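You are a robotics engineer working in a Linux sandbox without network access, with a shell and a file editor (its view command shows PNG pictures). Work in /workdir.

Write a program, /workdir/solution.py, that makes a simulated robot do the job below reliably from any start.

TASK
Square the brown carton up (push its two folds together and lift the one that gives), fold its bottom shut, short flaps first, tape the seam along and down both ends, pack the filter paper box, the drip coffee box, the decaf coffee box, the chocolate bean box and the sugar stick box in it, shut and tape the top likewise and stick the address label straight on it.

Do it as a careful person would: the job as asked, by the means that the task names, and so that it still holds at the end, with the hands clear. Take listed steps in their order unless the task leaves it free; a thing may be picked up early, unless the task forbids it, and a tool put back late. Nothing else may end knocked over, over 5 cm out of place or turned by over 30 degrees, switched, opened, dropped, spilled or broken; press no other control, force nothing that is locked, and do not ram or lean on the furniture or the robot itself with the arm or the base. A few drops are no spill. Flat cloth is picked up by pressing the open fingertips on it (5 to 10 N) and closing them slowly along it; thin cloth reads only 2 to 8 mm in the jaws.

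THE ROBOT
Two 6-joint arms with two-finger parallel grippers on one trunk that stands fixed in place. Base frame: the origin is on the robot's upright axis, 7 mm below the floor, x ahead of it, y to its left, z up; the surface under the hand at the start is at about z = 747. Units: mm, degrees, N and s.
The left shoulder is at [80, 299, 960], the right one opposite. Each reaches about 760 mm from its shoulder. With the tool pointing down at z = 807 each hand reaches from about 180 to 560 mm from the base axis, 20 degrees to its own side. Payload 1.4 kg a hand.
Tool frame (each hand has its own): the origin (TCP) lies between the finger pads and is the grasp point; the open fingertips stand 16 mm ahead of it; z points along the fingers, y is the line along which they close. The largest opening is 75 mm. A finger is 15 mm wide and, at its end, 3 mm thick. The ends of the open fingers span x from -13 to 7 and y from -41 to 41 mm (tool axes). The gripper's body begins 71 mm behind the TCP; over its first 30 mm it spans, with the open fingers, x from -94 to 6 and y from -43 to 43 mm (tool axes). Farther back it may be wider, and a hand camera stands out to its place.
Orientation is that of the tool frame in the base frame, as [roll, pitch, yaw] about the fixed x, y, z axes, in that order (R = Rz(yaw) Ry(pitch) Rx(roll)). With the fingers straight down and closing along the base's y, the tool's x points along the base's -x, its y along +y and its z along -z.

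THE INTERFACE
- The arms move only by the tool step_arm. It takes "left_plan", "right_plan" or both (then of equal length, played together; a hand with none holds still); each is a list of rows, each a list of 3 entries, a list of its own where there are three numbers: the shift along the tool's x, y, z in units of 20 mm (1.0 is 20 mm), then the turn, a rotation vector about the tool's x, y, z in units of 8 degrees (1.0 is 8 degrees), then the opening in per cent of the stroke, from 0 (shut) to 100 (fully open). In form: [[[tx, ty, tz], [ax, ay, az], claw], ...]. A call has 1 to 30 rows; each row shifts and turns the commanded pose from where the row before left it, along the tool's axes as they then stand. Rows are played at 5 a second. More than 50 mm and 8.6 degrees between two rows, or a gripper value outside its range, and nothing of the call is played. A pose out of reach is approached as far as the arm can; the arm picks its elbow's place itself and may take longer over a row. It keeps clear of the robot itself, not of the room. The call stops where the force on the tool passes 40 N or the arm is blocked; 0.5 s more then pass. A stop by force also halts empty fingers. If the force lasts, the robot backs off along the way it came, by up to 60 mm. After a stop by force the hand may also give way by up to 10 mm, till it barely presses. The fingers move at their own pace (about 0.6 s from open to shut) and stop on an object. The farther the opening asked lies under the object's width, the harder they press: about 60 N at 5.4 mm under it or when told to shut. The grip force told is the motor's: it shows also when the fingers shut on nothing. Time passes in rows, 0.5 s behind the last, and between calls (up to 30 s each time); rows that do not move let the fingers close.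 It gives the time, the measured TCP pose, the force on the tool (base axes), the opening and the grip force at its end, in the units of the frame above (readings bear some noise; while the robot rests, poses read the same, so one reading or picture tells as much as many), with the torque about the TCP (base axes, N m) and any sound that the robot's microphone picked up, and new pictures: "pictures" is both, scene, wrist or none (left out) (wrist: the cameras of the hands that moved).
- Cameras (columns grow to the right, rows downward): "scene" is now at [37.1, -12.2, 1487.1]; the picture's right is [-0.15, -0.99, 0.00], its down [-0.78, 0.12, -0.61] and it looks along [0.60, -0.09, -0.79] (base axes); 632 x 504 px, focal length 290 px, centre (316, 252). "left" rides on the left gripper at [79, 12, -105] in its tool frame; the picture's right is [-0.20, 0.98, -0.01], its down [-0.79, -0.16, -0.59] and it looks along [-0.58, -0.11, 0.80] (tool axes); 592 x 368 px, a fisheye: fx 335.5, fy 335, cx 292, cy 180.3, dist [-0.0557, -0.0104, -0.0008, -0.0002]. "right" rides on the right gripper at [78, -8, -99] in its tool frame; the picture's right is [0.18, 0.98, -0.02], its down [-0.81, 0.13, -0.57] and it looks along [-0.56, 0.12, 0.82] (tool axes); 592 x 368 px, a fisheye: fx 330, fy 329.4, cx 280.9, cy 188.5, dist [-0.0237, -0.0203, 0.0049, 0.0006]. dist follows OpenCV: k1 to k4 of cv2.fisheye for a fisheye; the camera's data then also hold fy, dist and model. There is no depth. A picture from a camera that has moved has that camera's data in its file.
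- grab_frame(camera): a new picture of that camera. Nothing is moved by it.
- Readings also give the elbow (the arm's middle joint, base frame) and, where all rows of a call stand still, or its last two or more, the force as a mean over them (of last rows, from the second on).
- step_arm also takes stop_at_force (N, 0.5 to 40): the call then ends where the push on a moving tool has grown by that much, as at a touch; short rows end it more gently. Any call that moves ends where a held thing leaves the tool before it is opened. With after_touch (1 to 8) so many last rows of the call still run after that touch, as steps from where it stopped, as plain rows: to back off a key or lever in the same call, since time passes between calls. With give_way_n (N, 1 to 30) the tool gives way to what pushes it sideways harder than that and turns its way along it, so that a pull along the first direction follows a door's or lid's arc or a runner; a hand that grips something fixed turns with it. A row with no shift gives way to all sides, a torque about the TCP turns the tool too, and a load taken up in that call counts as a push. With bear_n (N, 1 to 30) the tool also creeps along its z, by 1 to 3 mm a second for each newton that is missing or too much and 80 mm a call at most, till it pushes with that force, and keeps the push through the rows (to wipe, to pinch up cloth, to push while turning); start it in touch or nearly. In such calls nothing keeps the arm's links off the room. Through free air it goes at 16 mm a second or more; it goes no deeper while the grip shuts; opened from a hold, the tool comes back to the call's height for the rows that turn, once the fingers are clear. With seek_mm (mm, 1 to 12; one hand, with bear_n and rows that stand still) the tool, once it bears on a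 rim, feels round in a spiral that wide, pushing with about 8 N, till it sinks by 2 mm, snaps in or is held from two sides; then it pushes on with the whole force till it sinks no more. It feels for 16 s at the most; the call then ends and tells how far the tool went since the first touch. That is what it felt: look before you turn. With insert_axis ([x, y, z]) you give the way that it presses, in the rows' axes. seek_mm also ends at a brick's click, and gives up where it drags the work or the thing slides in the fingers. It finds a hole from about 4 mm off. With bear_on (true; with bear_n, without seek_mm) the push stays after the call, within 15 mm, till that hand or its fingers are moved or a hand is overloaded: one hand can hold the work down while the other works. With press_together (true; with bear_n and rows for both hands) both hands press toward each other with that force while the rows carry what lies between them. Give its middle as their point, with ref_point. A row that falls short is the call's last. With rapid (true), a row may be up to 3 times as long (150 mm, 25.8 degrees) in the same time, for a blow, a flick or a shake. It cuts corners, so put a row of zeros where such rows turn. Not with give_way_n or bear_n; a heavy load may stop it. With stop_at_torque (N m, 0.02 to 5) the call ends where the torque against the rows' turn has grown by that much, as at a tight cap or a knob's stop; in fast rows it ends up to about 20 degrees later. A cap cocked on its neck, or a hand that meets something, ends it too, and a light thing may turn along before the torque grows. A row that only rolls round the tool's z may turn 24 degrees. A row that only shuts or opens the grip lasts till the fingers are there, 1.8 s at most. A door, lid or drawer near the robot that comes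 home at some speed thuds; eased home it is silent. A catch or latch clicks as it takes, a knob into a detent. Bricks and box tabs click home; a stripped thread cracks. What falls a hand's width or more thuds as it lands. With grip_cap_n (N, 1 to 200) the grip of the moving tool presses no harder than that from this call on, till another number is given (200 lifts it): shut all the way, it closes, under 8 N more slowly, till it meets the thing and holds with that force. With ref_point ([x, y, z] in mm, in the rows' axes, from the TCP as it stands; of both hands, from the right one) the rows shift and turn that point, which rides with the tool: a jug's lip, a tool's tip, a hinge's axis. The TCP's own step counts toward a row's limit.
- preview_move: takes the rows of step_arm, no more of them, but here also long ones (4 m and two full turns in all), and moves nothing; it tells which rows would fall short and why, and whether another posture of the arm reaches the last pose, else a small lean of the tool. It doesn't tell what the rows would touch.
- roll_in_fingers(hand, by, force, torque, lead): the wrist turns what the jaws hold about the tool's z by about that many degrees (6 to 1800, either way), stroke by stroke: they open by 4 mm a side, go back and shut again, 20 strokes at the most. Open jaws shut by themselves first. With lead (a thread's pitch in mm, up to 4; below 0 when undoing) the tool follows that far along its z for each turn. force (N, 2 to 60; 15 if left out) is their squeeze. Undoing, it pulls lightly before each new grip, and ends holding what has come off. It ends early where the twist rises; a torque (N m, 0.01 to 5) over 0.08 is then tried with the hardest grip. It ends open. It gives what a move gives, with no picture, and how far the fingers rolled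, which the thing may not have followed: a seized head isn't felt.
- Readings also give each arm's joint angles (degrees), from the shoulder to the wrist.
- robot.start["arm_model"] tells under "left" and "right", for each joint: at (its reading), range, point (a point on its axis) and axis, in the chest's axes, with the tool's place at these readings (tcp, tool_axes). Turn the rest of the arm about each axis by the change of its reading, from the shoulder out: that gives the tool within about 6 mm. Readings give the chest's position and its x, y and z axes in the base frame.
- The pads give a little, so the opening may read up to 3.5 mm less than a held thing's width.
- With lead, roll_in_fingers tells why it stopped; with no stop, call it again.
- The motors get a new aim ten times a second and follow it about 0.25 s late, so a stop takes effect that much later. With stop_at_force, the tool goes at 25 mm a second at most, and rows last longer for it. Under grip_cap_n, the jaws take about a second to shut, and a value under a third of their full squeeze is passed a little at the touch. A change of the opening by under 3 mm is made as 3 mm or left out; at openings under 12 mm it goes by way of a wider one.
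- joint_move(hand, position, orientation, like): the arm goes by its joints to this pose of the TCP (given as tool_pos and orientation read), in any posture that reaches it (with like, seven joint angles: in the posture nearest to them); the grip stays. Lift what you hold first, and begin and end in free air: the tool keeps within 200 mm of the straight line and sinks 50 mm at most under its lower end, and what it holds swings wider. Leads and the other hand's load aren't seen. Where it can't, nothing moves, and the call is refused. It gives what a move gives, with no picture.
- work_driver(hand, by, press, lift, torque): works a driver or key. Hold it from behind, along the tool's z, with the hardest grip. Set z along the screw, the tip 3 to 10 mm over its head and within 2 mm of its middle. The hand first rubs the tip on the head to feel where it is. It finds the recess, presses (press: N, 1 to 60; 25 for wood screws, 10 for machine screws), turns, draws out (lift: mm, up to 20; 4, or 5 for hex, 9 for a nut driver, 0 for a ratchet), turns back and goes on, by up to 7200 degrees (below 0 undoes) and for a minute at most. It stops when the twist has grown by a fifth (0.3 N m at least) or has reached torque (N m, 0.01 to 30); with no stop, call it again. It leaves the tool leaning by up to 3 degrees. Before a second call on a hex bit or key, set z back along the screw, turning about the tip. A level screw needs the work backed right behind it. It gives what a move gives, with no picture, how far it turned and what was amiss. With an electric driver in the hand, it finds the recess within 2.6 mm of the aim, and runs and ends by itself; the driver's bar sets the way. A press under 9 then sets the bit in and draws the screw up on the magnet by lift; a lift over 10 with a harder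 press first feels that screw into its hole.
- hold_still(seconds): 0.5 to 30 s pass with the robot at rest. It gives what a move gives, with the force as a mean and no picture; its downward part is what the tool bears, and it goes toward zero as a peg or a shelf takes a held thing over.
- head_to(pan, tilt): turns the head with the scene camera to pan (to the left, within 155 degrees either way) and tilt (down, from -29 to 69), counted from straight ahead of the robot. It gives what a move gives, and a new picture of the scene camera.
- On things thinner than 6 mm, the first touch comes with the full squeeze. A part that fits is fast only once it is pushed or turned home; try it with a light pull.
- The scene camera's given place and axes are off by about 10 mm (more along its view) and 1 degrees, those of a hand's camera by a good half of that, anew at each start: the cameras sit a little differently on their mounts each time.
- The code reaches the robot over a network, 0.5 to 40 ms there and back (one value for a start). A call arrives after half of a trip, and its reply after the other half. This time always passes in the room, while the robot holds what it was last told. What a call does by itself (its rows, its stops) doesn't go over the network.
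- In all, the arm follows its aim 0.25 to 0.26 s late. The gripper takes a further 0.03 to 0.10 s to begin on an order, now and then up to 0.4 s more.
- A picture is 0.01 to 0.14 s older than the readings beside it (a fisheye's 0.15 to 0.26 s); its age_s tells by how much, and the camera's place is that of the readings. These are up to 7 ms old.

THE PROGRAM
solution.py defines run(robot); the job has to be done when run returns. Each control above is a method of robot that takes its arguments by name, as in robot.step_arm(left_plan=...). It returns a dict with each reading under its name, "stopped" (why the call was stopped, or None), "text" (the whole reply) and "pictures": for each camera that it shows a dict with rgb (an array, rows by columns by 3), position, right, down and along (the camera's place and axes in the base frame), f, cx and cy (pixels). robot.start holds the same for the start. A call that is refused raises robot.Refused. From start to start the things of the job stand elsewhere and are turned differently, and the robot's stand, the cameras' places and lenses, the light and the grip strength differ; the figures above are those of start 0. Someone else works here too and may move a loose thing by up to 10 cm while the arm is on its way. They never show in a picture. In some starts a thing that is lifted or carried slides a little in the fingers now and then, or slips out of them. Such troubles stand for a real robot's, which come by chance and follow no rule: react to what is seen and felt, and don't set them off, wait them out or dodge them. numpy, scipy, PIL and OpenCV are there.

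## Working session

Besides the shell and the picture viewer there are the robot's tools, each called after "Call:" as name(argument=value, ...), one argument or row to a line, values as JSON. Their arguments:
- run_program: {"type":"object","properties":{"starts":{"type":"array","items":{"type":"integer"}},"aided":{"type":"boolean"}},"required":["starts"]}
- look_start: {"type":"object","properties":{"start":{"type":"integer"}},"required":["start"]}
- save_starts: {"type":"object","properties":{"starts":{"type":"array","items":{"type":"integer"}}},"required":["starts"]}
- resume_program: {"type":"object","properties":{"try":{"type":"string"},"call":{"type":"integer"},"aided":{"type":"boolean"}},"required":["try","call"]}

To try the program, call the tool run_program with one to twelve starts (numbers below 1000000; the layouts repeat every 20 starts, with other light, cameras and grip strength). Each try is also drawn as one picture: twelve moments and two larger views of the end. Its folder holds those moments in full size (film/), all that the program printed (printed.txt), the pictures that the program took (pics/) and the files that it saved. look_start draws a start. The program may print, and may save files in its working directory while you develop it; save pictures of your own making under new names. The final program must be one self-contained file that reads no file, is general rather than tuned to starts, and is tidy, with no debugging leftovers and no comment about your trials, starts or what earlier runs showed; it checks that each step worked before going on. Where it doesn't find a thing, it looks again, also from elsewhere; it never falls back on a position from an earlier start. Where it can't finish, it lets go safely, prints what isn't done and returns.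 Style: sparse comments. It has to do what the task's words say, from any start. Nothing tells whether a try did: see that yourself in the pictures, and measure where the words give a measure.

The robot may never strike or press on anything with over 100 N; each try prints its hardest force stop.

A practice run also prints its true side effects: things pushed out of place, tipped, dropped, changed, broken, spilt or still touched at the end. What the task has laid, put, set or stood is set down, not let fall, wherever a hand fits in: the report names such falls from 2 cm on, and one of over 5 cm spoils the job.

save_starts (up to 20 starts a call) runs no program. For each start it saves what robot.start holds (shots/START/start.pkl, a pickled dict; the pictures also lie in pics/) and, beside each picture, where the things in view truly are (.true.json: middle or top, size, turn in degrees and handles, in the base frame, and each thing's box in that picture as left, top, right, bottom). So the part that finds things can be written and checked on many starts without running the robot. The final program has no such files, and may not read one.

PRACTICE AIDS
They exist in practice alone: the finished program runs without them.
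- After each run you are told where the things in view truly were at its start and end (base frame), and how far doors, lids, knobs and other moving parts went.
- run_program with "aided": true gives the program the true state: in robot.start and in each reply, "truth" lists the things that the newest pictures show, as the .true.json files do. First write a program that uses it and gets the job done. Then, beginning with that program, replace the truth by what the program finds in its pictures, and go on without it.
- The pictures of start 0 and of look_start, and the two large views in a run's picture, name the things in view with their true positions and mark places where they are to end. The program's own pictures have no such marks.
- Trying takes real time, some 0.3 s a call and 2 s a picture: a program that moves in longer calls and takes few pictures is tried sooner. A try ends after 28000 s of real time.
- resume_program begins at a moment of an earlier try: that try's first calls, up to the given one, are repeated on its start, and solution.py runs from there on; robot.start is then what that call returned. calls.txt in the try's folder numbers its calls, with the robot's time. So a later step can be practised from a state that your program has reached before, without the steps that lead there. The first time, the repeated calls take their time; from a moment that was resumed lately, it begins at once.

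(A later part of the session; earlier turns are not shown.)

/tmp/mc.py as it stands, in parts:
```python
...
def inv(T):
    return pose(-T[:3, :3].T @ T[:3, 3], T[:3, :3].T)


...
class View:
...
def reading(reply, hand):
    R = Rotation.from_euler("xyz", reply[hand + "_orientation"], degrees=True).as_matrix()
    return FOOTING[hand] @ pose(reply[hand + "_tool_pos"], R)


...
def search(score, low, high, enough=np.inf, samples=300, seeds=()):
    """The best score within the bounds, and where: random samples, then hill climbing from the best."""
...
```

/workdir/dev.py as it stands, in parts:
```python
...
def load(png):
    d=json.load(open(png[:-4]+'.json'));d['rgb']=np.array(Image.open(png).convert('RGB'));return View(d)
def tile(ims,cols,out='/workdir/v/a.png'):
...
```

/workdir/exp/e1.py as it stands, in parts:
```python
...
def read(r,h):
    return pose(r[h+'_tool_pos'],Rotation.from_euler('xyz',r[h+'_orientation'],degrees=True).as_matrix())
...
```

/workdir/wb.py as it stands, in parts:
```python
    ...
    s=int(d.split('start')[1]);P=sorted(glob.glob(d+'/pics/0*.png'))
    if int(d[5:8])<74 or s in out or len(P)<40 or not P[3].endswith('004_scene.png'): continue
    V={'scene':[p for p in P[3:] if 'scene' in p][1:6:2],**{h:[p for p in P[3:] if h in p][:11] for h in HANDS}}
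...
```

Call:
run_program(
  starts=[855,856,857,858,859,860,861,862,863,864,866,867],
)

```text
start 855: the program ran to its end; ended at 1709 s after 807 calls; force stops 0; side effects: none; picture: runs/105_start855/film.png
truly, at the start (base frame, mm): brown carton middle [404.0, 87.0, 747.0], turned -77.0 degrees; filter paper box middle [512.0, 452.0, 759.0], turned -61.0 degrees; brown carton inside top [360.0, 77.0, 824.0], turned -77.0 degrees; drip coffee box middle [732.0, 356.0, 765.0], turned -79.0 degrees; decaf coffee box middle [548.0, 263.0, 765.0], turned 20.0 degrees; chocolate bean box middle [644.0, 258.0, 762.0], turned 92.0 degrees; sugar stick box middle [351.0, 238.0, 760.0], turned 174.0 degrees; address label middle [441.0, -405.0, 820.0], turned -101.0 degrees; brown carton back bottom flap middle [351.0, -79.0, 756.0], turned to 0.0 degrees (shut 90.0, open 0.0); brown carton front bottom flap middle [317.0, 67.0, 747.0], turned to 0.0 degrees (shut 90.0, open 0.0); brown carton left bottom flap middle [313.0, 102.0, 754.0], turned to 0.0 degrees (shut 90.0, open 0.0); brown carton left wall middle [396.0, 121.0, 754.0], turned to 2.0 degrees (shut 90.0, open 0.0); brown carton back wall middle [438.0, -59.0, 756.0], turned to 178.0 degrees (shut 90.0, open 0.0); brown carton left top flap middle [479.0, 140.0, 754.0], turned to 0.0 degrees (shut 90.0, open 0.0); brown carton front top flap middle [490.0, 107.0, 747.0], turned to 0.0 degrees (shut 90.0, open 0.0); brown carton back top flap middle [524.0, -39.0, 756.0], turned to 0.0 degrees (shut 90.0, open 0.0)
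truly, at the end (base frame, mm): address label middle [462.0, 99.0, 850.0], turned -3.0 degrees; label feeder middle [474.0, -411.0, 783.0], turned -101.0 degrees; roast sample tin middle [452.0, -718.0, 776.0], turned -90.0 degrees; brown carton left top flap middle [491.0, 176.0, 844.0], turned to 90.0 degrees (shut 90.0, open 0.0); roast sample tin middle [453.0, -793.0, 776.0], turned -90.0 degrees
truly, parts that move: brown carton back bottom flap turns from 90 (shut) to 0 (open) degrees: 0 at the start, -1.4 to 90.8 on the way, 90.1 at the end; brown carton front bottom flap turns from 90 (shut) to 0 (open) degrees: 0 at the start, -4.7 to 90.7 on the way, 90.1 at the end; brown carton left bottom flap turns from 90 (shut) to 0 (open) degrees: 0 at the start, 0 to 164.7 on the way, 89.9 at the end; brown carton left wall turns from 90 (shut) to 0 (open) degrees: 2 at the start, 2 to 135 on the way, 91.1 at the end; brown carton back wall turns from 90 (shut) to 0 (open) degrees: 178 at the start, 45 to 178 on the way, 88.9 at the end; brown carton left top flap turns from 90 (shut) to 0 (open) degrees: 0 at the start, 0 to 111.5 on the way, 90 at the end; brown carton front top flap turns from 90 (shut) to 0 (open) degrees: 0 at the start, -0.4 to 90.3 on the way, 90.2 at the end; brown carton back top flap turns from 90 (shut) to 0 (open) degrees: 0 at the start, 0 to 90.3 on the way, 90.3 at the end
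The carton is packed, taped and labelled.

start 856: the program ran to its end; ended at 1810 s after 884 calls; force stops 0; side effects: none; picture: runs/105_start856/film.png
truly, at the start (base frame, mm): filter paper box middle [467.0, 252.0, 746.0], turned -142.0 degrees; brown carton inside top [470.0, 82.0, 810.0], turned -101.0 degrees; drip coffee box middle [695.0, 86.0, 752.0], turned -82.0 degrees; decaf coffee box middle [611.0, 336.0, 752.0], turned 14.0 degrees; chocolate bean box middle [472.0, 468.0, 749.0], turned -146.0 degrees; sugar stick box middle [672.0, 237.0, 747.0], turned 15.0 degrees; address label middle [592.0, -439.0, 807.0], turned -75.0 degrees; brown carton back bottom flap middle [399.0, -57.0, 742.0], turned to 0.0 degrees (shut 90.0, open 0.0); brown carton right bottom flap middle [396.0, -92.0, 736.0], turned to -0.0 degrees (shut 90.0, open 0.0); brown carton left bottom flap middle [436.0, 124.0, 740.0], turned to 0.0 degrees (shut 90.0, open 0.0); brown carton front bottom flap middle [426.0, 90.0, 733.0], turned to 0.0 degrees (shut 90.0, open 0.0); brown carton back wall middle [486.0, -73.0, 742.0], turned to 178.0 degrees (shut 90.0, open 0.0); brown carton left wall middle [520.0, 109.0, 740.0], turned to 2.0 degrees (shut 90.0, open 0.0); brown carton back top flap middle [574.0, -90.0, 742.0], turned to 0.0 degrees (shut 90.0, open 0.0); red tape gun middle [492.0, -253.0, 761.0], turned -7.0 degrees; brown carton left top flap middle [603.0, 93.0, 740.0], turned to 0.0 degrees (shut 90.0, open 0.0)
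truly, at the end (base frame, mm): address label middle [461.0, 100.0, 836.0], turned -2.0 degrees; roast sample tin middle [471.0, -737.0, 763.0], turned -90.0 degrees; red tape gun middle [496.0, -251.0, 761.0], turned -4.0 degrees
truly, parts that move: brown carton back bottom flap turns from 90 (shut) to 0 (open) degrees: 0 at the start, -1.4 to 90.9 on the way, 90.1 at the end; brown carton right bottom flap turns from 90 (shut) to 0 (open) degrees: -0 at the start, -0 to 169.2 on the way, 89.8 at the end; brown carton left bottom flap turns from 90 (shut) to 0 (open) degrees: 0 at the start, 0 to 165.3 on the way, 89.9 at the end; brown carton front bottom flap turns from 90 (shut) to 0 (open) degrees: 0 at the start, -4.9 to 90.8 on the way, 90.1 at the end; brown carton back wall turns from 90 (shut) to 0 (open) degrees: 178 at the start, 45.2 to 178 on the way, 89 at the end; brown carton left wall turns from 90 (shut) to 0 (open) degrees: 2 at the start, 2 to 134.8 on the way, 92.3 at the end; brown carton back top flap turns from 90 (shut) to 0 (open) degrees: 0 at the start, -0.2 to 90.3 on the way, 90.3 at the end; brown carton left top flap turns from 90 (shut) to 0 (open) degrees: 0 at the start, 0 to 111 on the way, 90 at the end
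Trouble: stopped in row 12 (left hand): the held thing left the tool; the commanded pose is now the measured one.
Trouble: stopped in row 12 (left hand): the held thing left the tool; the commanded pose is now the measured one.
Trouble: stopped in row 12 (left hand): the held thing left the tool; the commanded pose is now the measured one.
The carton is packed, taped and labelled.

start 857: the program ran to its end; ended at 1617 s after 776 calls; force stops 0; side effects: none; picture: runs/105_start857/film.png
truly, at the start (base frame, mm): brown carton middle [359.0, 160.0, 747.0], turned -91.0 degrees; filter paper box middle [316.0, 493.0, 759.0], turned -42.0 degrees; brown carton inside top [314.0, 160.0, 824.0], turned -91.0 degrees; drip coffee box middle [563.0, 357.0, 765.0], turned -92.0 degrees; decaf coffee box middle [559.0, 493.0, 765.0], turned -62.0 degrees; chocolate bean box middle [406.0, 351.0, 762.0], turned 61.0 degrees; sugar stick box middle [265.0, 384.0, 760.0], turned 64.0 degrees; address label middle [473.0, -351.0, 820.0], turned -102.0 degrees; brown carton back bottom flap middle [269.0, 11.0, 756.0], turned to 0.0 degrees (shut 90.0, open 0.0); brown carton back wall middle [358.0, 10.0, 756.0], turned to 178.0 degrees (shut 90.0, open 0.0); brown carton front bottom flap middle [270.0, 160.0, 747.0], turned to 0.0 degrees (shut 90.0, open 0.0); brown carton left bottom flap middle [274.0, 196.0, 753.0], turned to 0.0 degrees (shut 90.0, open 0.0); brown carton back top flap middle [446.0, 9.0, 756.0], turned to 0.0 degrees (shut 90.0, open 0.0); brown carton left wall middle [359.0, 195.0, 753.0], turned to 2.0 degrees (shut 90.0, open 0.0); brown carton front top flap middle [448.0, 159.0, 747.0], turned to 0.0 degrees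 (shut 90.0, open 0.0); brown carton left top flap middle [444.0, 194.0, 753.0], turned to 0.0 degrees (shut 90.0, open 0.0)
truly, at the end (base frame, mm): address label middle [466.0, 97.0, 851.0], turned -4.0 degrees; roast sample tin middle [384.0, -679.0, 776.0], turned -89.0 degrees; label feeder middle [505.0, -358.0, 783.0], turned -102.0 degrees; roast sample tin middle [386.0, -754.0, 776.0], turned -89.0 degrees; riser knob middle [474.0, -673.0, 754.0], turned -89.0 degrees; riser knob middle [475.0, -726.0, 754.0], turned -89.0 degrees; riser post middle [559.0, -678.0, 807.0], turned -89.0 degrees; roast sample tin middle [388.0, -829.0, 776.0], turned -89.0 degrees
truly, parts that move: brown carton back bottom flap turns from 90 (shut) to 0 (open) degrees: 0 at the start, -1.4 to 90.9 on the way, 90.1 at the end; brown carton back wall turns from 90 (shut) to 0 (open) degrees: 178 at the start, 45 to 178 on the way, 89 at the end; brown carton front bottom flap turns from 90 (shut) to 0 (open) degrees: 0 at the start, -4.8 to 90.8 on the way, 90.1 at the end; brown carton left bottom flap turns from 90 (shut) to 0 (open) degrees: 0 at the start, 0 to 165.4 on the way, 90 at the end; brown carton back top flap turns from 90 (shut) to 0 (open) degrees: 0 at the start, -0.5 to 90.3 on the way, 90.3 at the end; brown carton left wall turns from 90 (shut) to 0 (open) degrees: 2 at the start, 2 to 135 on the way, 91 at the end; brown carton front top flap turns from 90 (shut) to 0 (open) degrees: 0 at the start, -0.3 to 90.3 on the way, 90.2 at the end; brown carton left top flap turns from 90 (shut) to 0 (open) degrees: 0 at the start, 0 to 109.5 on the way, 90 at the end
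The carton is packed, taped and labelled.

start 858: the program ran to its end; ended at 1775 s after 840 calls; force stops 0; side effects: none; picture: runs/105_start858/film.png
truly, at the start (base frame, mm): filter paper box middle [270.0, 292.0, 753.0], turned -4.0 degrees; brown carton inside top [389.0, 108.0, 817.0], turned -99.0 degrees; drip coffee box middle [602.0, 326.0, 759.0], turned -34.0 degrees; decaf coffee box middle [404.0, 416.0, 759.0], turned -22.0 degrees; chocolate bean box middle [243.0, 151.0, 756.0], turned -4.0 degrees; sugar stick box middle [464.0, 303.0, 754.0], turned 2.0 degrees; address label middle [332.0, -408.0, 814.0], turned -88.0 degrees; brown carton back bottom flap middle [322.0, -33.0, 750.0], turned to 0.0 degrees (shut 90.0, open 0.0); brown carton back wall middle [409.0, -47.0, 750.0], turned to 178.0 degrees (shut 90.0, open 0.0); brown carton front bottom flap middle [345.0, 115.0, 741.0], turned to 0.0 degrees (shut 90.0, open 0.0); brown carton left bottom flap middle [355.0, 149.0, 747.0], turned to 0.0 degrees (shut 90.0, open 0.0); brown carton back top flap middle [497.0, -61.0, 750.0], turned to 0.0 degrees (shut 90.0, open 0.0); brown carton left wall middle [439.0, 136.0, 747.0], turned to 2.0 degrees (shut 90.0, open 0.0); red tape gun middle [346.0, -264.0, 768.0], turned 20.0 degrees; brown carton front top flap middle [521.0, 87.0, 741.0], turned to 0.0 degrees (shut 90.0, open 0.0); brown carton left top flap middle [523.0, 122.0, 747.0], turned to 0.0 degrees (shut 90.0, open 0.0)
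truly, at the end (base frame, mm): brown carton middle [535.0, 144.0, 791.0], turned -89.0 degrees; filter paper box middle [459.0, 180.0, 760.0], turned -99.0 degrees; decaf coffee box middle [420.0, 418.0, 759.0], turned -21.0 degrees; chocolate bean box middle [315.0, 471.0, 756.0], turned 77.0 degrees; sugar stick box middle [491.0, 328.0, 754.0], turned 1.0 degrees; address label middle [332.0, -408.0, 814.0], turned -88.0 degrees; label feeder middle [365.0, -407.0, 776.0], turned -88.0 degrees; roast sample tin middle [331.0, -721.0, 770.0], turned -90.0 degrees; brown carton left top flap middle [456.0, 258.0, 876.0], turned to 0.0 degrees (shut 90.0, open 0.0); red tape gun middle [364.0, -258.0, 768.0], turned 22.0 degrees; slate coaster middle [295.0, 764.0, 743.0], turned 31.0 degrees; brown carton left wall middle [456.0, 258.0, 791.0], turned to 92.4 degrees (shut 90.0, open 0.0); brown carton back top flap middle [382.0, 148.0, 880.0], turned to 1.1 degrees (shut 90.0, open 0.0); riser knob middle [421.0, -716.0, 748.0], turned -90.0 degrees; roast sample tin middle [332.0, -796.0, 770.0], turned -90.0 degrees; riser post middle [506.0, -723.0, 800.0], turned -90.0 degrees
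truly, parts that move: brown carton back bottom flap turns from 90 (shut) to 0 (open) degrees: 0 at the start, -1.4 to 90.6 on the way, 90.3 at the end; brown carton back wall turns from 90 (shut) to 0 (open) degrees: 178 at the start, 45.2 to 178 on the way, 87.6 at the end; brown carton front bottom flap turns from 90 (shut) to 0 (open) degrees: 0 at the start, -4.5 to 90.6 on the way, 90.3 at the end; brown carton left bottom flap turns from 90 (shut) to 0 (open) degrees: 0 at the start, 0 to 165.3 on the way, 90 at the end; brown carton back top flap turns from 90 (shut) to 0 (open) degrees: 0 at the start, 0 to 1.3 on the way, 1.1 at the end; brown carton left wall turns from 90 (shut) to 0 (open) degrees: 2 at the start, 2 to 107 on the way, 92.4 at the end; brown carton front top flap turns from 90 (shut) to 0 (open) degrees: 0 at the start, -0.4 to 2.1 on the way, -0.1 at the end; brown carton left top flap turns from 90 (shut) to 0 (open) degrees: 0 at the start, 0 to 0 on the way, 0 at the end
Trouble: stopped in row 6 (left hand): the held thing left the tool; the commanded pose is now the measured one.
Trouble: stopped in row 13 (left hand): the held thing left the tool; the commanded pose is now the measured one.
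Trouble: stopped in row 4 (left hand): the held thing left the tool; the commanded pose is now the measured one.
Trouble: stopped in row 7 (right hand): the held thing left the tool; the commanded pose is now the measured one.
Trouble: the drip coffee box does not go down into its place.
Trouble: the drip coffee box does not go down into its place.
Trouble: the drip coffee box does not go down into its place.
Trouble: the drip coffee box does not go down into its place.
Trouble: the drip coffee box does not go down into its place.
Trouble: the decaf coffee box does not go down into its place.
Trouble: the decaf coffee box does not go down into its place.
Trouble: the decaf coffee box does not go down into its place.
Trouble: the decaf coffee box does not go down into its place.
Not done: pack the boxes, fold the top, tape the top, stick the label on.

start 859: the program ran to its end; ended at 1554 s after 760 calls; force stops 0; side effects: none; picture: runs/105_start859/film.png
truly, at the start (base frame, mm): brown carton middle [453.0, 51.0, 751.0], turned -79.0 degrees; filter paper box middle [604.0, 338.0, 764.0], turned 106.0 degrees; brown carton inside top [409.0, 43.0, 828.0], turned -79.0 degrees; drip coffee box middle [490.0, 414.0, 770.0], turned -164.0 degrees; decaf coffee box middle [624.0, 152.0, 770.0], turned 144.0 degrees; chocolate bean box middle [452.0, 256.0, 767.0], turned 63.0 degrees; sugar stick box middle [346.0, 280.0, 765.0], turned 2.0 degrees; address label middle [488.0, -470.0, 825.0], turned -81.0 degrees; brown carton back bottom flap middle [394.0, -113.0, 761.0], turned to 0.0 degrees (shut 90.0, open 0.0); brown carton front bottom flap middle [366.0, 34.0, 751.0], turned to 0.0 degrees (shut 90.0, open 0.0); brown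 carton left bottom flap middle [363.0, 70.0, 758.0], turned to 0.0 degrees (shut 90.0, open 0.0); brown carton back wall middle [481.0, -96.0, 761.0], turned to 178.0 degrees (shut 90.0, open 0.0); brown carton left wall middle [447.0, 85.0, 758.0], turned to 2.0 degrees (shut 90.0, open 0.0); slate coaster middle [328.0, 695.0, 754.0], turned 24.0 degrees; brown carton back top flap middle [569.0, -80.0, 761.0], turned to 0.0 degrees (shut 90.0, open 0.0); red tape gun middle [504.0, -284.0, 779.0], turned 36.0 degrees
truly, at the end (base frame, mm): address label middle [463.0, 99.0, 855.0], turned -3.0 degrees; slate coaster middle [328.0, 695.0, 754.0], turned 24.0 degrees; label feeder middle [521.0, -465.0, 787.0], turned -81.0 degrees; brown carton left top flap middle [493.0, 177.0, 849.0], turned to 89.9 degrees (shut 90.0, open 0.0); red tape gun middle [501.0, -283.0, 779.0], turned 38.0 degrees; size sign middle [498.0, 759.0, 785.0], turned -66.0 degrees
truly, parts that move: brown carton back bottom flap turns from 90 (shut) to 0 (open) degrees: 0 at the start, -1.4 to 90.6 on the way, 90.1 at the end; brown carton front bottom flap turns from 90 (shut) to 0 (open) degrees: 0 at the start, -4.5 to 90.6 on the way, 90.1 at the end; brown carton left bottom flap turns from 90 (shut) to 0 (open) degrees: 0 at the start, 0 to 164.8 on the way, 89.9 at the end; brown carton back wall turns from 90 (shut) to 0 (open) degrees: 178 at the start, 45 to 178 on the way, 89 at the end; brown carton left wall turns from 90 (shut) to 0 (open) degrees: 2 at the start, 2 to 135 on the way, 91 at the end; brown carton back top flap turns from 90 (shut) to 0 (open) degrees: 0 at the start, 0 to 90.3 on the way, 90.2 at the end; brown carton left top flap turns from 90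 (shut) to 0 (open) degrees: 0 at the start, 0 to 110.2 on the way, 89.9 at the end; brown carton front top flap turns from 90 (shut) to 0 (open) degrees: 0 at the start, -0.5 to 90.3 on the way, 90.2 at the end
The carton is packed, taped and labelled.

start 860: the program ran to its end; ended at 1643 s after 803 calls; force stops 0; side effects: none; picture: runs/105_start860/film.png
truly, at the start (base frame, mm): brown carton middle [436.0, 54.0, 751.0], turned -94.0 degrees; filter paper box middle [618.0, 102.0, 763.0], turned 123.0 degrees; brown carton inside top [392.0, 57.0, 828.0], turned -94.0 degrees; drip coffee box middle [556.0, 224.0, 769.0], turned -10.0 degrees; decaf coffee box middle [620.0, 367.0, 769.0], turned 90.0 degrees; chocolate bean box middle [439.0, 298.0, 766.0], turned 178.0 degrees; sugar stick box middle [324.0, 360.0, 764.0], turned 8.0 degrees; address label middle [374.0, -428.0, 825.0], turned -94.0 degrees; brown carton back bottom flap middle [338.0, -90.0, 760.0], turned to 0.0 degrees (shut 90.0, open 0.0); brown carton front bottom flap middle [348.0, 60.0, 751.0], turned to 0.0 degrees (shut 90.0, open 0.0); brown carton left bottom flap middle [354.0, 95.0, 758.0], turned to 0.0 degrees (shut 90.0, open 0.0); brown carton back wall middle [427.0, -95.0, 760.0], turned to 178.0 degrees (shut 90.0, open 0.0); brown carton left wall middle [439.0, 89.0, 758.0], turned to 2.0 degrees (shut 90.0, open 0.0); brown carton back top flap middle [516.0, -101.0, 760.0], turned to 0.0 degrees (shut 90.0, open 0.0); brown carton left top flap middle [523.0, 84.0, 758.0], turned to 0.0 degrees (shut 90.0, open 0.0); brown carton front top flap middle [525.0, 49.0, 751.0], turned to 0.0 degrees (shut 90.0, open 0.0)
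truly, at the end (base frame, mm): address label middle [461.0, 101.0, 854.0], turned -3.0 degrees; label feeder middle [407.0, -430.0, 787.0], turned -94.0 degrees; slate coaster middle [440.0, 673.0, 753.0], turned 35.0 degrees; roast sample tin middle [350.0, -766.0, 780.0], turned -94.0 degrees; red tape gun middle [471.0, -277.0, 778.0], turned 8.0 degrees; brown carton left top flap middle [492.0, 179.0, 849.0], turned to 89.9 degrees (shut 90.0, open 0.0); riser knob middle [440.0, -768.0, 758.0], turned -94.0 degrees; roast sample tin middle [345.0, -841.0, 780.0], turned -94.0 degrees
truly, parts that move: brown carton back bottom flap turns from 90 (shut) to 0 (open) degrees: 0 at the start, -1.4 to 90.6 on the way, 90 at the end; brown carton front bottom flap turns from 90 (shut) to 0 (open) degrees: 0 at the start, -3.8 to 90.6 on the way, 90 at the end; brown carton left bottom flap turns from 90 (shut) to 0 (open) degrees: 0 at the start, -0.1 to 166.6 on the way, 89.9 at the end; brown carton back wall turns from 90 (shut) to 0 (open) degrees: 178 at the start, 45 to 178 on the way, 89 at the end; brown carton left wall turns from 90 (shut) to 0 (open) degrees: 2 at the start, 2 to 135 on the way, 91 at the end; brown carton back top flap turns from 90 (shut) to 0 (open) degrees: 0 at the start, -0.2 to 90.3 on the way, 90.2 at the end; brown carton left top flap turns from 90 (shut) to 0 (open) degrees: 0 at the start, 0 to 110.5 on the way, 89.9 at the end; brown carton front top flap turns from 90 (shut) to 0 (open) degrees: 0 at the start, -0.5 to 90.3 on the way, 90.2 at the end
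The carton is packed, taped and labelled.

start 861: the program ran to its end; ended at 236 s after 26 calls; force stops 0; side effects: none; picture: runs/105_start861/film.png
truly, at the start (base frame, mm): brown carton middle [323.0, -178.0, 751.0], turned -129.0 degrees; filter paper box middle [433.0, -3.0, 763.0], turned 66.0 degrees; brown carton inside top [289.0, -150.0, 827.0], turned -129.0 degrees; drip coffee box middle [482.0, 164.0, 769.0], turned -180.0 degrees; decaf coffee box middle [478.0, -110.0, 769.0], turned 122.0 degrees; chocolate bean box middle [565.0, 51.0, 766.0], turned -3.0 degrees; sugar stick box middle [362.0, 65.0, 764.0], turned -70.0 degrees; brown carton back wall middle [228.0, -294.0, 760.0], turned to 178.0 degrees (shut 90.0, open 0.0); brown carton back top flap middle [297.0, -350.0, 760.0], turned to 0.0 degrees (shut 90.0, open 0.0); brown carton back bottom flap middle [160.0, -238.0, 760.0], turned to 0.0 degrees (shut 90.0, open 0.0); brown carton front top flap middle [392.0, -234.0, 751.0], turned to 0.0 degrees (shut 90.0, open 0.0); red tape gun middle [140.0, -469.0, 778.0], turned -41.0 degrees; brown carton left wall middle [346.0, -151.0, 757.0], turned to 2.0 degrees (shut 90.0, open 0.0); brown carton front bottom flap middle [255.0, -122.0, 751.0], turned to 0.0 degrees (shut 90.0, open 0.0); brown carton left top flap middle [411.0, -205.0, 757.0], turned to 0.0 degrees (shut 90.0, open 0.0); brown carton left bottom flap middle [280.0, -97.0, 757.0], turned to 0.0 degrees (shut 90.0, open 0.0)
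truly, at the end (base frame, mm): brown carton middle [323.0, -178.0, 751.0], turned -129.0 degrees; filter paper box middle [433.0, -3.0, 763.0], turned 66.0 degrees; brown carton inside top [289.0, -150.0, 827.0], turned -129.0 degrees; drip coffee box middle [482.0, 164.0, 769.0], turned -180.0 degrees; decaf coffee box middle [478.0, -110.0, 769.0], turned 122.0 degrees; chocolate bean box middle [565.0, 51.0, 766.0], turned -3.0 degrees; sugar stick box middle [362.0, 65.0, 764.0], turned -70.0 degrees; brown carton back wall middle [228.0, -294.0, 760.0], turned to 178.0 degrees (shut 90.0, open 0.0); brown carton back top flap middle [297.0, -350.0, 760.0], turned to 0.0 degrees (shut 90.0, open 0.0); brown carton back bottom flap middle [160.0, -238.0, 760.0], turned to 0.0 degrees (shut 90.0, open 0.0); brown carton front top flap middle [392.0, -234.0, 751.0], turned to 0.0 degrees (shut 90.0, open 0.0); red tape gun middle [140.0, -469.0, 778.0], turned -41.0 degrees; brown carton left wall middle [346.0, -151.0, 757.0], turned to 2.0 degrees (shut 90.0, open 0.0); brown carton front bottom flap middle [255.0, -122.0, 751.0], turned to 0.0 degrees (shut 90.0, open 0.0); brown carton left top flap middle [411.0, -205.0, 757.0], turned to 0.0 degrees (shut 90.0, open 0.0); brown carton left bottom flap middle [280.0, -97.0, 757.0], turned to 0.0 degrees (shut 90.0, open 0.0)
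truly, parts that move: brown carton back wall turns from 90 (shut) to 0 (open) degrees: 178 at the start, 178 to 178 on the way, 178 at the end; brown carton back top flap turns from 90 (shut) to 0 (open) degrees: 0 at the start, 0 to 0 on the way, 0 at the end; brown carton back bottom flap turns from 90 (shut) to 0 (open) degrees: 0 at the start, 0 to 0 on the way, 0 at the end; brown carton front top flap turns from 90 (shut) to 0 (open) degrees: 0 at the start, 0 to 0 on the way, 0 at the end; brown carton left wall turns from 90 (shut) to 0 (open) degrees: 2 at the start, 2 to 2 on the way, 2 at the end; brown carton front bottom flap turns from 90 (shut) to 0 (open) degrees: 0 at the start, 0 to 0 on the way, 0 at the end; brown carton left top flap turns from 90 (shut) to 0 (open) degrees: 0 at the start, 0 to 0 on the way, 0 at the end; brown carton left bottom flap turns from 90 (shut) to 0 (open) degrees: 0 at the start, 0 to 0 on the way, 0 at the end
Trouble: an arm fell short of its goal.
Trouble: an arm fell short of its goal.
Trouble: an arm fell short of its goal.
Trouble: an arm fell short of its goal.
Trouble: an arm fell short of its goal.
Trouble: an arm fell short of its goal.
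Trouble: an arm fell short of its goal.
Trouble: an arm fell short of its goal.
Trouble: an arm fell short of its goal.
Trouble: an arm fell short of its goal.
Trouble: an arm fell short of its goal.
Trouble: an arm fell short of its goal.
Trouble: an arm fell short of its goal.
Not done: look the table over, make room, square the carton, turn its bottom up, fold the bottom, tape the bottom, turn it top up, pack the boxes, fold the top, tape the top, stick the label on.

start 862: the program ran to its end; ended at 1615 s after 788 calls; force stops 0; side effects: none; picture: runs/105_start862/film.png
truly, at the start (base frame, mm): brown carton middle [474.0, 68.0, 733.0], turned -86.0 degrees; filter paper box middle [576.0, 374.0, 745.0], turned -96.0 degrees; brown carton inside top [429.0, 66.0, 810.0], turned -86.0 degrees; drip coffee box middle [399.0, 393.0, 751.0], turned 10.0 degrees; decaf coffee box middle [638.0, 207.0, 751.0], turned 67.0 degrees; chocolate bean box middle [309.0, 209.0, 748.0], turned 112.0 degrees; sugar stick box middle [455.0, 256.0, 746.0], turned 112.0 degrees; address label middle [471.0, -418.0, 806.0], turned -86.0 degrees; brown carton left bottom flap middle [387.0, 98.0, 740.0], turned to 0.0 degrees (shut 90.0, open 0.0); brown carton back bottom flap middle [394.0, -87.0, 742.0], turned to 0.0 degrees (shut 90.0, open 0.0); brown carton front bottom flap middle [385.0, 63.0, 733.0], turned to 0.0 degrees (shut 90.0, open 0.0); brown carton left wall middle [471.0, 103.0, 740.0], turned to 2.0 degrees (shut 90.0, open 0.0); brown carton back wall middle [483.0, -81.0, 742.0], turned to 178.0 degrees (shut 90.0, open 0.0); brown carton left top flap middle [556.0, 109.0, 740.0], turned to 0.0 degrees (shut 90.0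, open 0.0); brown carton front top flap middle [562.0, 74.0, 733.0], turned to 0.0 degrees (shut 90.0, open 0.0); brown carton back top flap middle [571.0, -76.0, 742.0], turned to 0.0 degrees (shut 90.0, open 0.0)
truly, at the end (base frame, mm): address label middle [463.0, 99.0, 836.0], turned -3.0 degrees; label feeder middle [504.0, -416.0, 769.0], turned -86.0 degrees; slate coaster middle [391.0, 739.0, 735.0], turned -12.0 degrees; brown carton left top flap middle [492.0, 179.0, 830.0], turned to 90.0 degrees (shut 90.0, open 0.0); roast sample tin middle [489.0, -756.0, 762.0], turned -86.0 degrees
truly, parts that move: brown carton left bottom flap turns from 90 (shut) to 0 (open) degrees: 0 at the start, 0 to 165.2 on the way, 89.9 at the end; brown carton back bottom flap turns from 90 (shut) to 0 (open) degrees: 0 at the start, -1.6 to 90.6 on the way, 90 at the end; brown carton front bottom flap turns from 90 (shut) to 0 (open) degrees: 0 at the start, -5.1 to 90.6 on the way, 90 at the end; brown carton left wall turns from 90 (shut) to 0 (open) degrees: 2 at the start, 2 to 135 on the way, 92.4 at the end; brown carton back wall turns from 90 (shut) to 0 (open) degrees: 178 at the start, 45 to 178 on the way, 88.9 at the end; brown carton left top flap turns from 90 (shut) to 0 (open) degrees: 0 at the start, 0 to 111.8 on the way, 90 at the end; brown carton front top flap turns from 90 (shut) to 0 (open) degrees: 0 at the start, -0.3 to 90.3 on the way, 90.2 at the end; brown carton back top flap turns from 90 (shut) to 0 (open) degrees: 0 at the start, -0.2 to 90.3 on the way, 90.3 at the end
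The carton is packed, taped and labelled.

start 863: the program ran to its end; ended at 1700 s after 800 calls; force stops 0; side effects: none; picture: runs/105_start863/film.png
truly, at the start (base frame, mm): filter paper box middle [716.0, 393.0, 747.0], turned -115.0 degrees; brown carton inside top [426.0, 255.0, 811.0], turned -113.0 degrees; drip coffee box middle [608.0, 492.0, 753.0], turned 43.0 degrees; decaf coffee box middle [312.0, 315.0, 753.0], turned -84.0 degrees; chocolate bean box middle [344.0, 473.0, 750.0], turned 62.0 degrees; sugar stick box middle [660.0, 116.0, 748.0], turned 47.0 degrees; address label middle [539.0, -366.0, 808.0], turned -76.0 degrees; brown carton left bottom flap middle [403.0, 303.0, 741.0], turned to 0.0 degrees (shut 90.0, open 0.0); brown carton front bottom flap middle [386.0, 272.0, 734.0], turned to 0.0 degrees (shut 90.0, open 0.0); brown carton back bottom flap middle [326.0, 135.0, 743.0], turned to 0.0 degrees (shut 90.0, open 0.0); red tape gun middle [467.0, -182.0, 762.0], turned -4.0 degrees; brown carton left wall middle [481.0, 269.0, 741.0], turned to 2.0 degrees (shut 90.0, open 0.0); label feeder middle [571.0, -358.0, 770.0], turned -76.0 degrees; brown carton right bottom flap middle [316.0, 101.0, 737.0], turned to -0.0 degrees (shut 90.0, open 0.0); brown carton back wall middle [408.0, 99.0, 743.0], turned to 178.0 degrees (shut 90.0, open 0.0); brown carton right wall middle [394.0, 67.0, 737.0], turned to 2.0 degrees (shut 90.0, open 0.0)
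truly, at the end (base frame, mm): address label middle [460.0, 96.0, 837.0], turned -3.0 degrees; roast sample tin middle [475.0, -684.0, 764.0], turned -87.0 degrees; label feeder middle [571.0, -358.0, 770.0], turned -76.0 degrees; roast sample tin middle [479.0, -759.0, 764.0], turned -87.0 degrees
truly, parts that move: brown carton left bottom flap turns from 90 (shut) to 0 (open) degrees: 0 at the start, 0 to 166.6 on the way, 89.9 at the end; brown carton front bottom flap turns from 90 (shut) to 0 (open) degrees: 0 at the start, -3.9 to 90.6 on the way, 90.1 at the end; brown carton back bottom flap turns from 90 (shut) to 0 (open) degrees: 0 at the start, -1.4 to 90.6 on the way, 90.1 at the end; brown carton left wall turns from 90 (shut) to 0 (open) degrees: 2 at the start, 2 to 132.8 on the way, 91.2 at the end; brown carton right bottom flap turns from 90 (shut) to 0 (open) degrees: -0 at the start, -0 to 169.1 on the way, 89.8 at the end; brown carton back wall turns from 90 (shut) to 0 (open) degrees: 178 at the start, 47.2 to 178 on the way, 88.8 at the end; brown carton right wall turns from 90 (shut) to 0 (open) degrees: 2 at the start, 2 to 132.8 on the way, 91.2 at the end; brown carton left top flap turns from 90 (shut) to 0 (open) degrees: 0 at the start, 0 to 110.3 on the way, 90 at the end
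Trouble: stopped in row 18 (left hand): the held thing left the tool; the commanded pose is now the measured one.
The carton is packed, taped and labelled.

start 864: the program ran to its end; ended at 1720 s after 853 calls; force stops 0; side effects: none; picture: runs/105_start864/film.png
truly, at the start (base frame, mm): brown carton middle [342.0, 140.0, 746.0], turned -76.0 degrees; filter paper box middle [582.0, 485.0, 758.0], turned -145.0 degrees; brown carton inside top [298.0, 130.0, 823.0], turned -76.0 degrees; drip coffee box middle [590.0, 333.0, 764.0], turned 47.0 degrees; decaf coffee box middle [332.0, 370.0, 764.0], turned 13.0 degrees; chocolate bean box middle [457.0, 396.0, 761.0], turned -18.0 degrees; sugar stick box middle [462.0, 328.0, 759.0], turned 176.0 degrees; address label middle [307.0, -377.0, 819.0], turned -80.0 degrees; brown carton back bottom flap middle [291.0, -27.0, 755.0], turned to 0.0 degrees (shut 90.0, open 0.0); brown carton back wall middle [378.0, -5.0, 755.0], turned to 178.0 degrees (shut 90.0, open 0.0); brown carton front bottom flap middle [255.0, 119.0, 746.0], turned to 0.0 degrees (shut 90.0, open 0.0); brown carton left bottom flap middle [251.0, 154.0, 753.0], turned to 0.0 degrees (shut 90.0, open 0.0); brown carton left wall middle [333.0, 174.0, 753.0], turned to 2.0 degrees (shut 90.0, open 0.0); brown carton back top flap middle [464.0, 16.0, 755.0], turned to 0.0 degrees (shut 90.0, open 0.0); brown carton front top flap middle [428.0, 162.0, 746.0], turned to 0.0 degrees (shut 90.0, open 0.0); brown carton left top flap middle [416.0, 195.0, 753.0], turned to 0.0 degrees (shut 90.0, open 0.0)
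truly, at the end (base frame, mm): address label middle [461.0, 97.0, 849.0], turned -2.0 degrees; label feeder middle [339.0, -372.0, 782.0], turned -80.0 degrees; roast sample tin middle [418.0, -685.0, 775.0], turned -89.0 degrees; roast sample tin middle [419.0, -760.0, 775.0], turned -89.0 degrees; slate coaster middle [412.0, 759.0, 748.0], turned -38.0 degrees; riser knob middle [507.0, -679.0, 753.0], turned -89.0 degrees
truly, parts that move: brown carton back bottom flap turns from 90 (shut) to 0 (open) degrees: 0 at the start, -1.4 to 90.9 on the way, 90.1 at the end; brown carton back wall turns from 90 (shut) to 0 (open) degrees: 178 at the start, 45 to 178 on the way, 88.9 at the end; brown carton front bottom flap turns from 90 (shut) to 0 (open) degrees: 0 at the start, -4 to 90.9 on the way, 90.1 at the end; brown carton left bottom flap turns from 90 (shut) to 0 (open) degrees: 0 at the start, 0 to 165.4 on the way, 89.9 at the end; brown carton left wall turns from 90 (shut) to 0 (open) degrees: 2 at the start, 2 to 112.7 on the way, 92.4 at the end; brown carton back top flap turns from 90 (shut) to 0 (open) degrees: 0 at the start, 0 to 90.3 on the way, 90.2 at the end; brown carton front top flap turns from 90 (shut) to 0 (open) degrees: 0 at the start, -0.1 to 90.3 on the way, 90.2 at the end; brown carton left top flap turns from 90 (shut) to 0 (open) degrees: 0 at the start, 0 to 110.8 on the way, 90 at the end
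Trouble: stopped in row 5 (left hand): the held thing left the tool; the commanded pose is now the measured one.
Trouble: the drip coffee box is not where it was.
Trouble: stopped in row 5 (left hand): the held thing left the tool; the commanded pose is now the measured one.
Trouble: the left hand cannot reach [564. 374. 802.].
The carton is packed, taped and labelled.

start 866: the program ran to its end; ended at 1745 s after 844 calls; force stops 0; side effects: none; picture: runs/105_start866/film.png
truly, at the start (base frame, mm): brown carton middle [467.0, 176.0, 732.0], turned -81.0 degrees; filter paper box middle [714.0, 453.0, 744.0], turned 68.0 degrees; brown carton inside top [423.0, 169.0, 809.0], turned -81.0 degrees; drip coffee box middle [353.0, 403.0, 750.0], turned 71.0 degrees; decaf coffee box middle [588.0, 429.0, 750.0], turned 80.0 degrees; chocolate bean box middle [659.0, 97.0, 747.0], turned -75.0 degrees; sugar stick box middle [469.0, 498.0, 745.0], turned -88.0 degrees; address label middle [425.0, -294.0, 806.0], turned -118.0 degrees; label feeder middle [455.0, -309.0, 768.0], turned -118.0 degrees; roast sample tin middle [429.0, -624.0, 761.0], turned -91.0 degrees; riser knob middle [519.0, -621.0, 739.0], turned -91.0 degrees; red tape gun middle [499.0, -134.0, 759.0], turned -10.0 degrees; riser post middle [604.0, -629.0, 792.0], turned -91.0 degrees; roast sample tin middle [428.0, -699.0, 761.0], turned -91.0 degrees; riser knob middle [518.0, -674.0, 739.0], turned -91.0 degrees; riser post middle [603.0, -677.0, 792.0], turned -91.0 degrees
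truly, at the end (base frame, mm): address label middle [463.0, 98.0, 835.0], turned -4.0 degrees; roast sample tin middle [429.0, -624.0, 761.0], turned -91.0 degrees; label feeder middle [455.0, -309.0, 768.0], turned -118.0 degrees; roast sample tin middle [428.0, -699.0, 761.0], turned -91.0 degrees; riser knob middle [519.0, -621.0, 739.0], turned -91.0 degrees; roast sample tin middle [427.0, -774.0, 761.0], turned -91.0 degrees; brown carton left top flap middle [494.0, 179.0, 830.0], turned to 89.9 degrees (shut 90.0, open 0.0); riser knob middle [518.0, -674.0, 739.0], turned -91.0 degrees
truly, parts that move: brown carton left bottom flap turns from 90 (shut) to 0 (open) degrees: 0 at the start, 0 to 168.1 on the way, 89.9 at the end; brown carton front bottom flap turns from 90 (shut) to 0 (open) degrees: 0 at the start, -0.6 to 90.6 on the way, 90.1 at the end; brown carton left wall turns from 90 (shut) to 0 (open) degrees: 2 at the start, 2 to 135 on the way, 92.4 at the end; brown carton left top flap turns from 90 (shut) to 0 (open) degrees: 0 at the start, 0 to 108.3 on the way, 89.9 at the end; brown carton back bottom flap turns from 90 (shut) to 0 (open) degrees: 0 at the start, -1.5 to 90.7 on the way, 90.1 at the end; brown carton back wall turns from 90 (shut) to 0 (open) degrees: 178 at the start, 45 to 178 on the way, 88.8 at the end; brown carton front top flap turns from 90 (shut) to 0 (open) degrees: 0 at the start, -0.4 to 90.3 on the way, 90.2 at the end; brown carton back top flap turns from 90 (shut) to 0 (open) degrees: 0 at the start, 0 to 90.3 on the way, 90.2 at the end
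Trouble: stopped in row 1 (left hand): the held thing left the tool; the commanded pose is now the measured one.
Trouble: stopped in row 5 (right hand): the held thing left the tool; the commanded pose is now the measured one.
The carton is packed, taped and labelled.

start 867: the program ran to its end; ended at 1622 s after 783 calls; force stops 0; side effects: none; picture: runs/105_start867/film.png
truly, at the start (base frame, mm): filter paper box middle [532.0, 443.0, 762.0], turned 11.0 degrees; brown carton inside top [494.0, 94.0, 827.0], turned -117.0 degrees; drip coffee box middle [362.0, 181.0, 768.0], turned 91.0 degrees; decaf coffee box middle [548.0, 301.0, 768.0], turned -42.0 degrees; chocolate bean box middle [418.0, 423.0, 765.0], turned -76.0 degrees; sugar stick box middle [717.0, 412.0, 763.0], turned -6.0 degrees; address label middle [416.0, -454.0, 823.0], turned -100.0 degrees; brown carton back bottom flap middle [386.0, -19.0, 759.0], turned to 0.0 degrees (shut 90.0, open 0.0); brown carton right bottom flap middle [373.0, -52.0, 753.0], turned to -0.0 degrees (shut 90.0, open 0.0); brown carton back wall middle [465.0, -60.0, 759.0], turned to 178.0 degrees (shut 90.0, open 0.0); brown carton front bottom flap middle [454.0, 114.0, 750.0], turned to 0.0 degrees (shut 90.0, open 0.0); brown carton left bottom flap middle [474.0, 143.0, 756.0], turned to 0.0 degrees (shut 90.0, open 0.0); brown carton back top flap middle [543.0, -101.0, 759.0], turned to 0.0 degrees (shut 90.0, open 0.0); brown carton left wall middle [549.0, 104.0, 756.0], turned to 2.0 degrees (shut 90.0, open 0.0); brown carton front top flap middle [612.0, 32.0, 750.0], turned to 0.0 degrees (shut 90.0, open 0.0); slate coaster middle [483.0, 689.0, 752.0], turned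 25.0 degrees
truly, at the end (base frame, mm): address label middle [461.0, 99.0, 853.0], turned -2.0 degrees; label feeder middle [448.0, -459.0, 786.0], turned -100.0 degrees; slate coaster middle [483.0, 689.0, 752.0], turned 25.0 degrees; roast sample tin middle [479.0, -760.0, 779.0], turned -90.0 degrees
truly, parts that move: brown carton back bottom flap turns from 90 (shut) to 0 (open) degrees: 0 at the start, -1.4 to 90.6 on the way, 90 at the end; brown carton right bottom flap turns from 90 (shut) to 0 (open) degrees: -0 at the start, -0 to 168.6 on the way, 89.7 at the end; brown carton back wall turns from 90 (shut) to 0 (open) degrees: 178 at the start, 45 to 178 on the way, 88.9 at the end; brown carton front bottom flap turns from 90 (shut) to 0 (open) degrees: 0 at the start, -5 to 90.6 on the way, 90 at the end; brown carton left bottom flap turns from 90 (shut) to 0 (open) degrees: 0 at the start, 0 to 164.6 on the way, 89.9 at the end; brown carton back top flap turns from 90 (shut) to 0 (open) degrees: 0 at the start, -0.3 to 90.3 on the way, 90.3 at the end; brown carton left wall turns from 90 (shut) to 0 (open) degrees: 2 at the start, 2 to 108.6 on the way, 91.1 at the end; brown carton front top flap turns from 90 (shut) to 0 (open) degrees: 0 at the start, -0.8 to 90.3 on the way, 90.2 at the end
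Trouble: the filter paper box is not where it was.
The carton is packed, taped and labelled.
```

```bash
cd /workdir && ls runs/105_start858/pics | grep png | awk -F_ '$1>430' | sed 's/_scene.png//;s/_left.png/l/;s/_right.png/r/' | tr '\n' ' '; cat pv.py
```

```text
439l 440 450r 451 456 503r 504 514l 515 530 531 532 535 548 551 563 564 566l 570 571 573l 580l 589 595 596 598l 605l 613 622 623 625l 632l 640 649 650 652l 659l 668 677 678 680l 685l 694 703 704 706l 713l 722 731 732 734l 739l 748 766 767 769l 776l 785 795 796 798l 805l 814 823 824 826l 831l 840 849 850 852l 859l 868 import sys,glob
from PIL import Image,ImageDraw
import os;X=int(os.environ.get("X",110));d='runs/'+sys.argv[1];N=sys.argv[2:];W,H=444,276;n=3
im=Image.new('RGB',(W*min(n,len(N)),H*((len(N)+n-1)//n)))
for i,k in enumerate(N):
    f=glob.glob(f'{d}/pics/{k}_*.png' if k[0]!='f' else f'{d}/film/{k[1:]}_*.png')[0];a=Image.open(f).convert('RGB')
    if 'scene' in f: a=a.crop((X,170,X+296,354))
    a=a.resize((W,H),Image.LANCZOS);ImageDraw.Draw(a).text((3,3),f.split('/')[-1],fill='yellow');im.paste(a,(W*(i%n),H*(i//n)))
im.save('v/a.png')
```

```bash
cd /workdir && python3 pv.py 105_start858 571 573 580 596 598 605 613 623 632 650 659 767
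```

```text
(no output)
```

View /workdir/v/a.png

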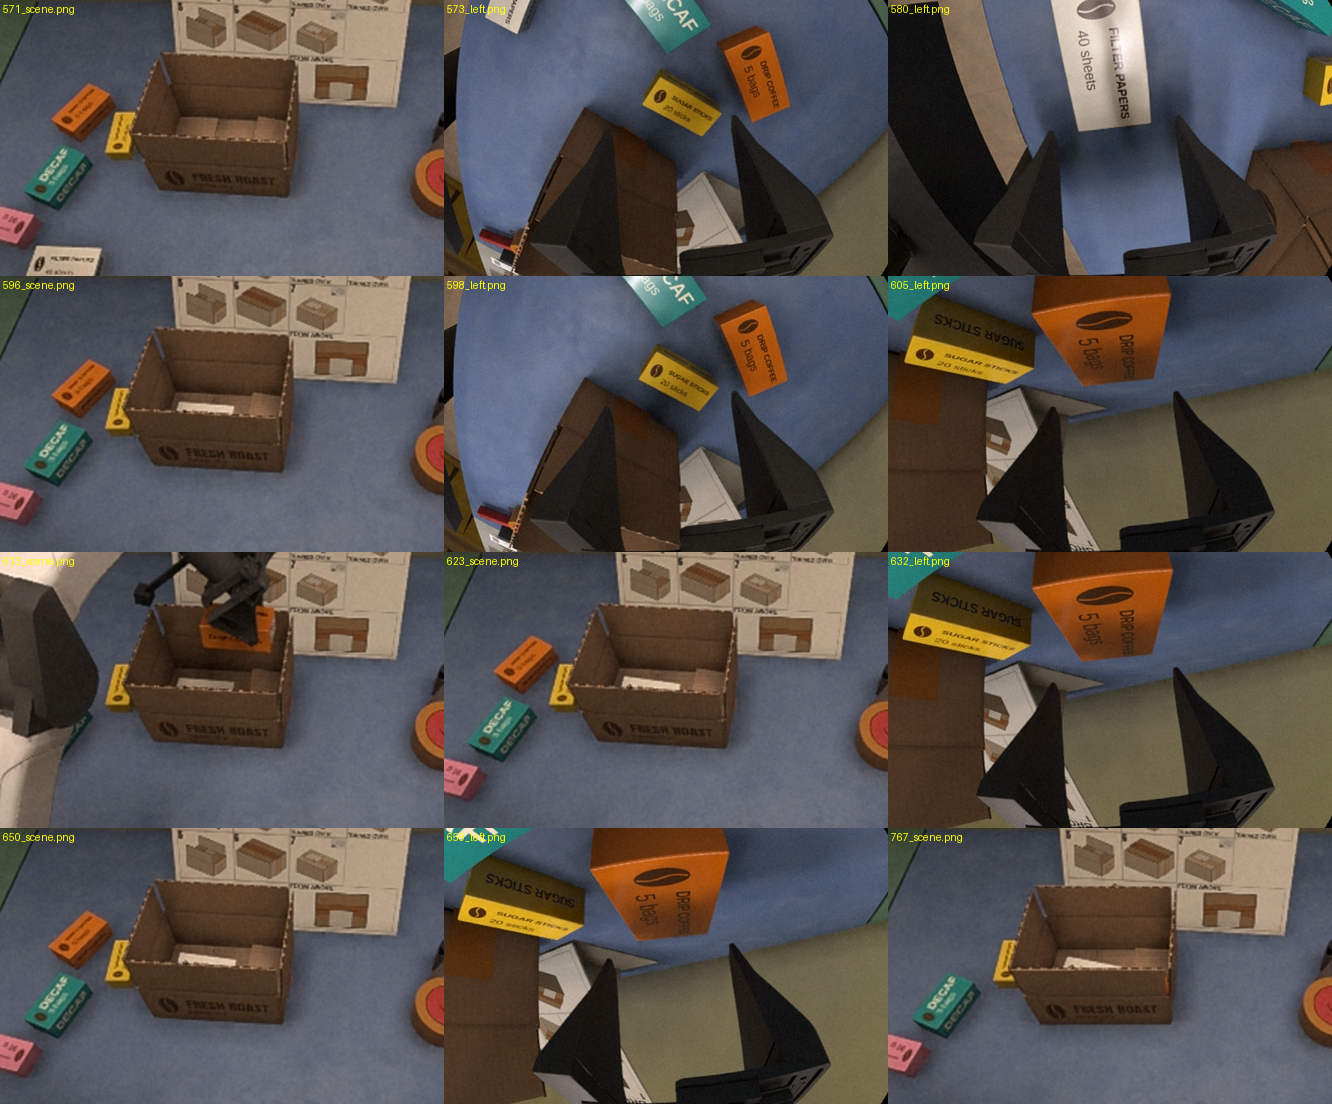

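```bash
cd /workdir && cat > /tmp/a.py <<'E'
exec(open('/workdir/dev.py').read())
D='runs/105_start858/pics/'
v0=load(D+'000_left.png') if os.path.exists(D+'000_left.png') else None
s=pickle.load(open('shots/0/start.pkl','rb'));mount=inv(reading(s,'left'))@View(s['pictures']['left']).T
v=load(D+'580_left.png');print((v.T@inv(mount)).round(2))
ims=[]
for n in (571,589,596,623,767,868):
    a=load(D+'%d_scene.png'%n).rgb[170:310,170:330];ims.append(cv2.resize((255*(a/255.)**.7).astype(np.uint8),None,fx=3,fy=3,interpolation=cv2.INTER_CUBIC))
tile(ims,3)
E
python3 /tmp/a.py; python3 - <<'E'
import glob,re,numpy as np
A=[]
for f in sorted(glob.glob('/workdir/runs/0[89]*_start*/log.txt')):
    L=open(f).read().split('\n')
    for i,l in enumerate(L):
        if l.startswith('in ') and L[i+1].startswith('    filte'):
            p=[float(x) for x in re.search(r'\[(.*)\]',L[i+1])[1].split()]
            pk=next(x for x in L[i::-1] if x.startswith('pack'))
            nx=next((x for x in L[i:] if x.startswith('carton@')),'')
            o=re.search(r'off \[(.*?)\]',nx)
            A.append((p[1],float(o[1].split()[1]) if o else 0,pk[22:],f[14:26]))
A.sort(key=lambda a:a[0]-a[1])
for a in A[:8]+A[-4:]: print(a)
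print(np.percentile([a[0]-a[1] for a in A],[5,25,50,75,95]),np.percentile([a[1] for a in A],[5,25,50,75,95]))
E
```

```text
[[ -0.01   1.     0.   254.13]
 [  0.99   0.01   0.1  320.88]
 [  0.1    0.    -0.99 807.14]
 [  0.     0.     0.     1.  ]]
(45.0, -0.0, '6 [39.  -7.9] 6', '081_start5/l')
(48.0, -0.0, '7 [36.6 -8.4] 5', '084_start320')
(48.0, 0.0, '7 [39.  -8.6] 7', '096_start822')
(49.0, -0.0, '6 [39.  -8.3] 6', '084_start310')
(49.0, -0.0, '6 [39.  -8.2] 6', '091_start125')
(49.0, 0.0, '6 [39.  -8.1] 6', '097_start830')
(50.0, -0.0, '6 [39.  -8.2] 6', '084_start317')
(50.0, 0.0, '6 [39. -8.] 6', '085_start317')
(58.0, 0.0, '6 [39.  -8.2] 6', '097_start829')
(59.0, -0.0, '6 [39. -8.] 6', '083_start306')
(59.0, -0.0, '7 [39.  -8.7] 7', '085_start343')
(65.0, 2.0, '7 [39.  -8.7] 7', '080_start16/')
[49. 52. 53. 55. 58.] [ 0.  0. -0.  0. -0.]
```

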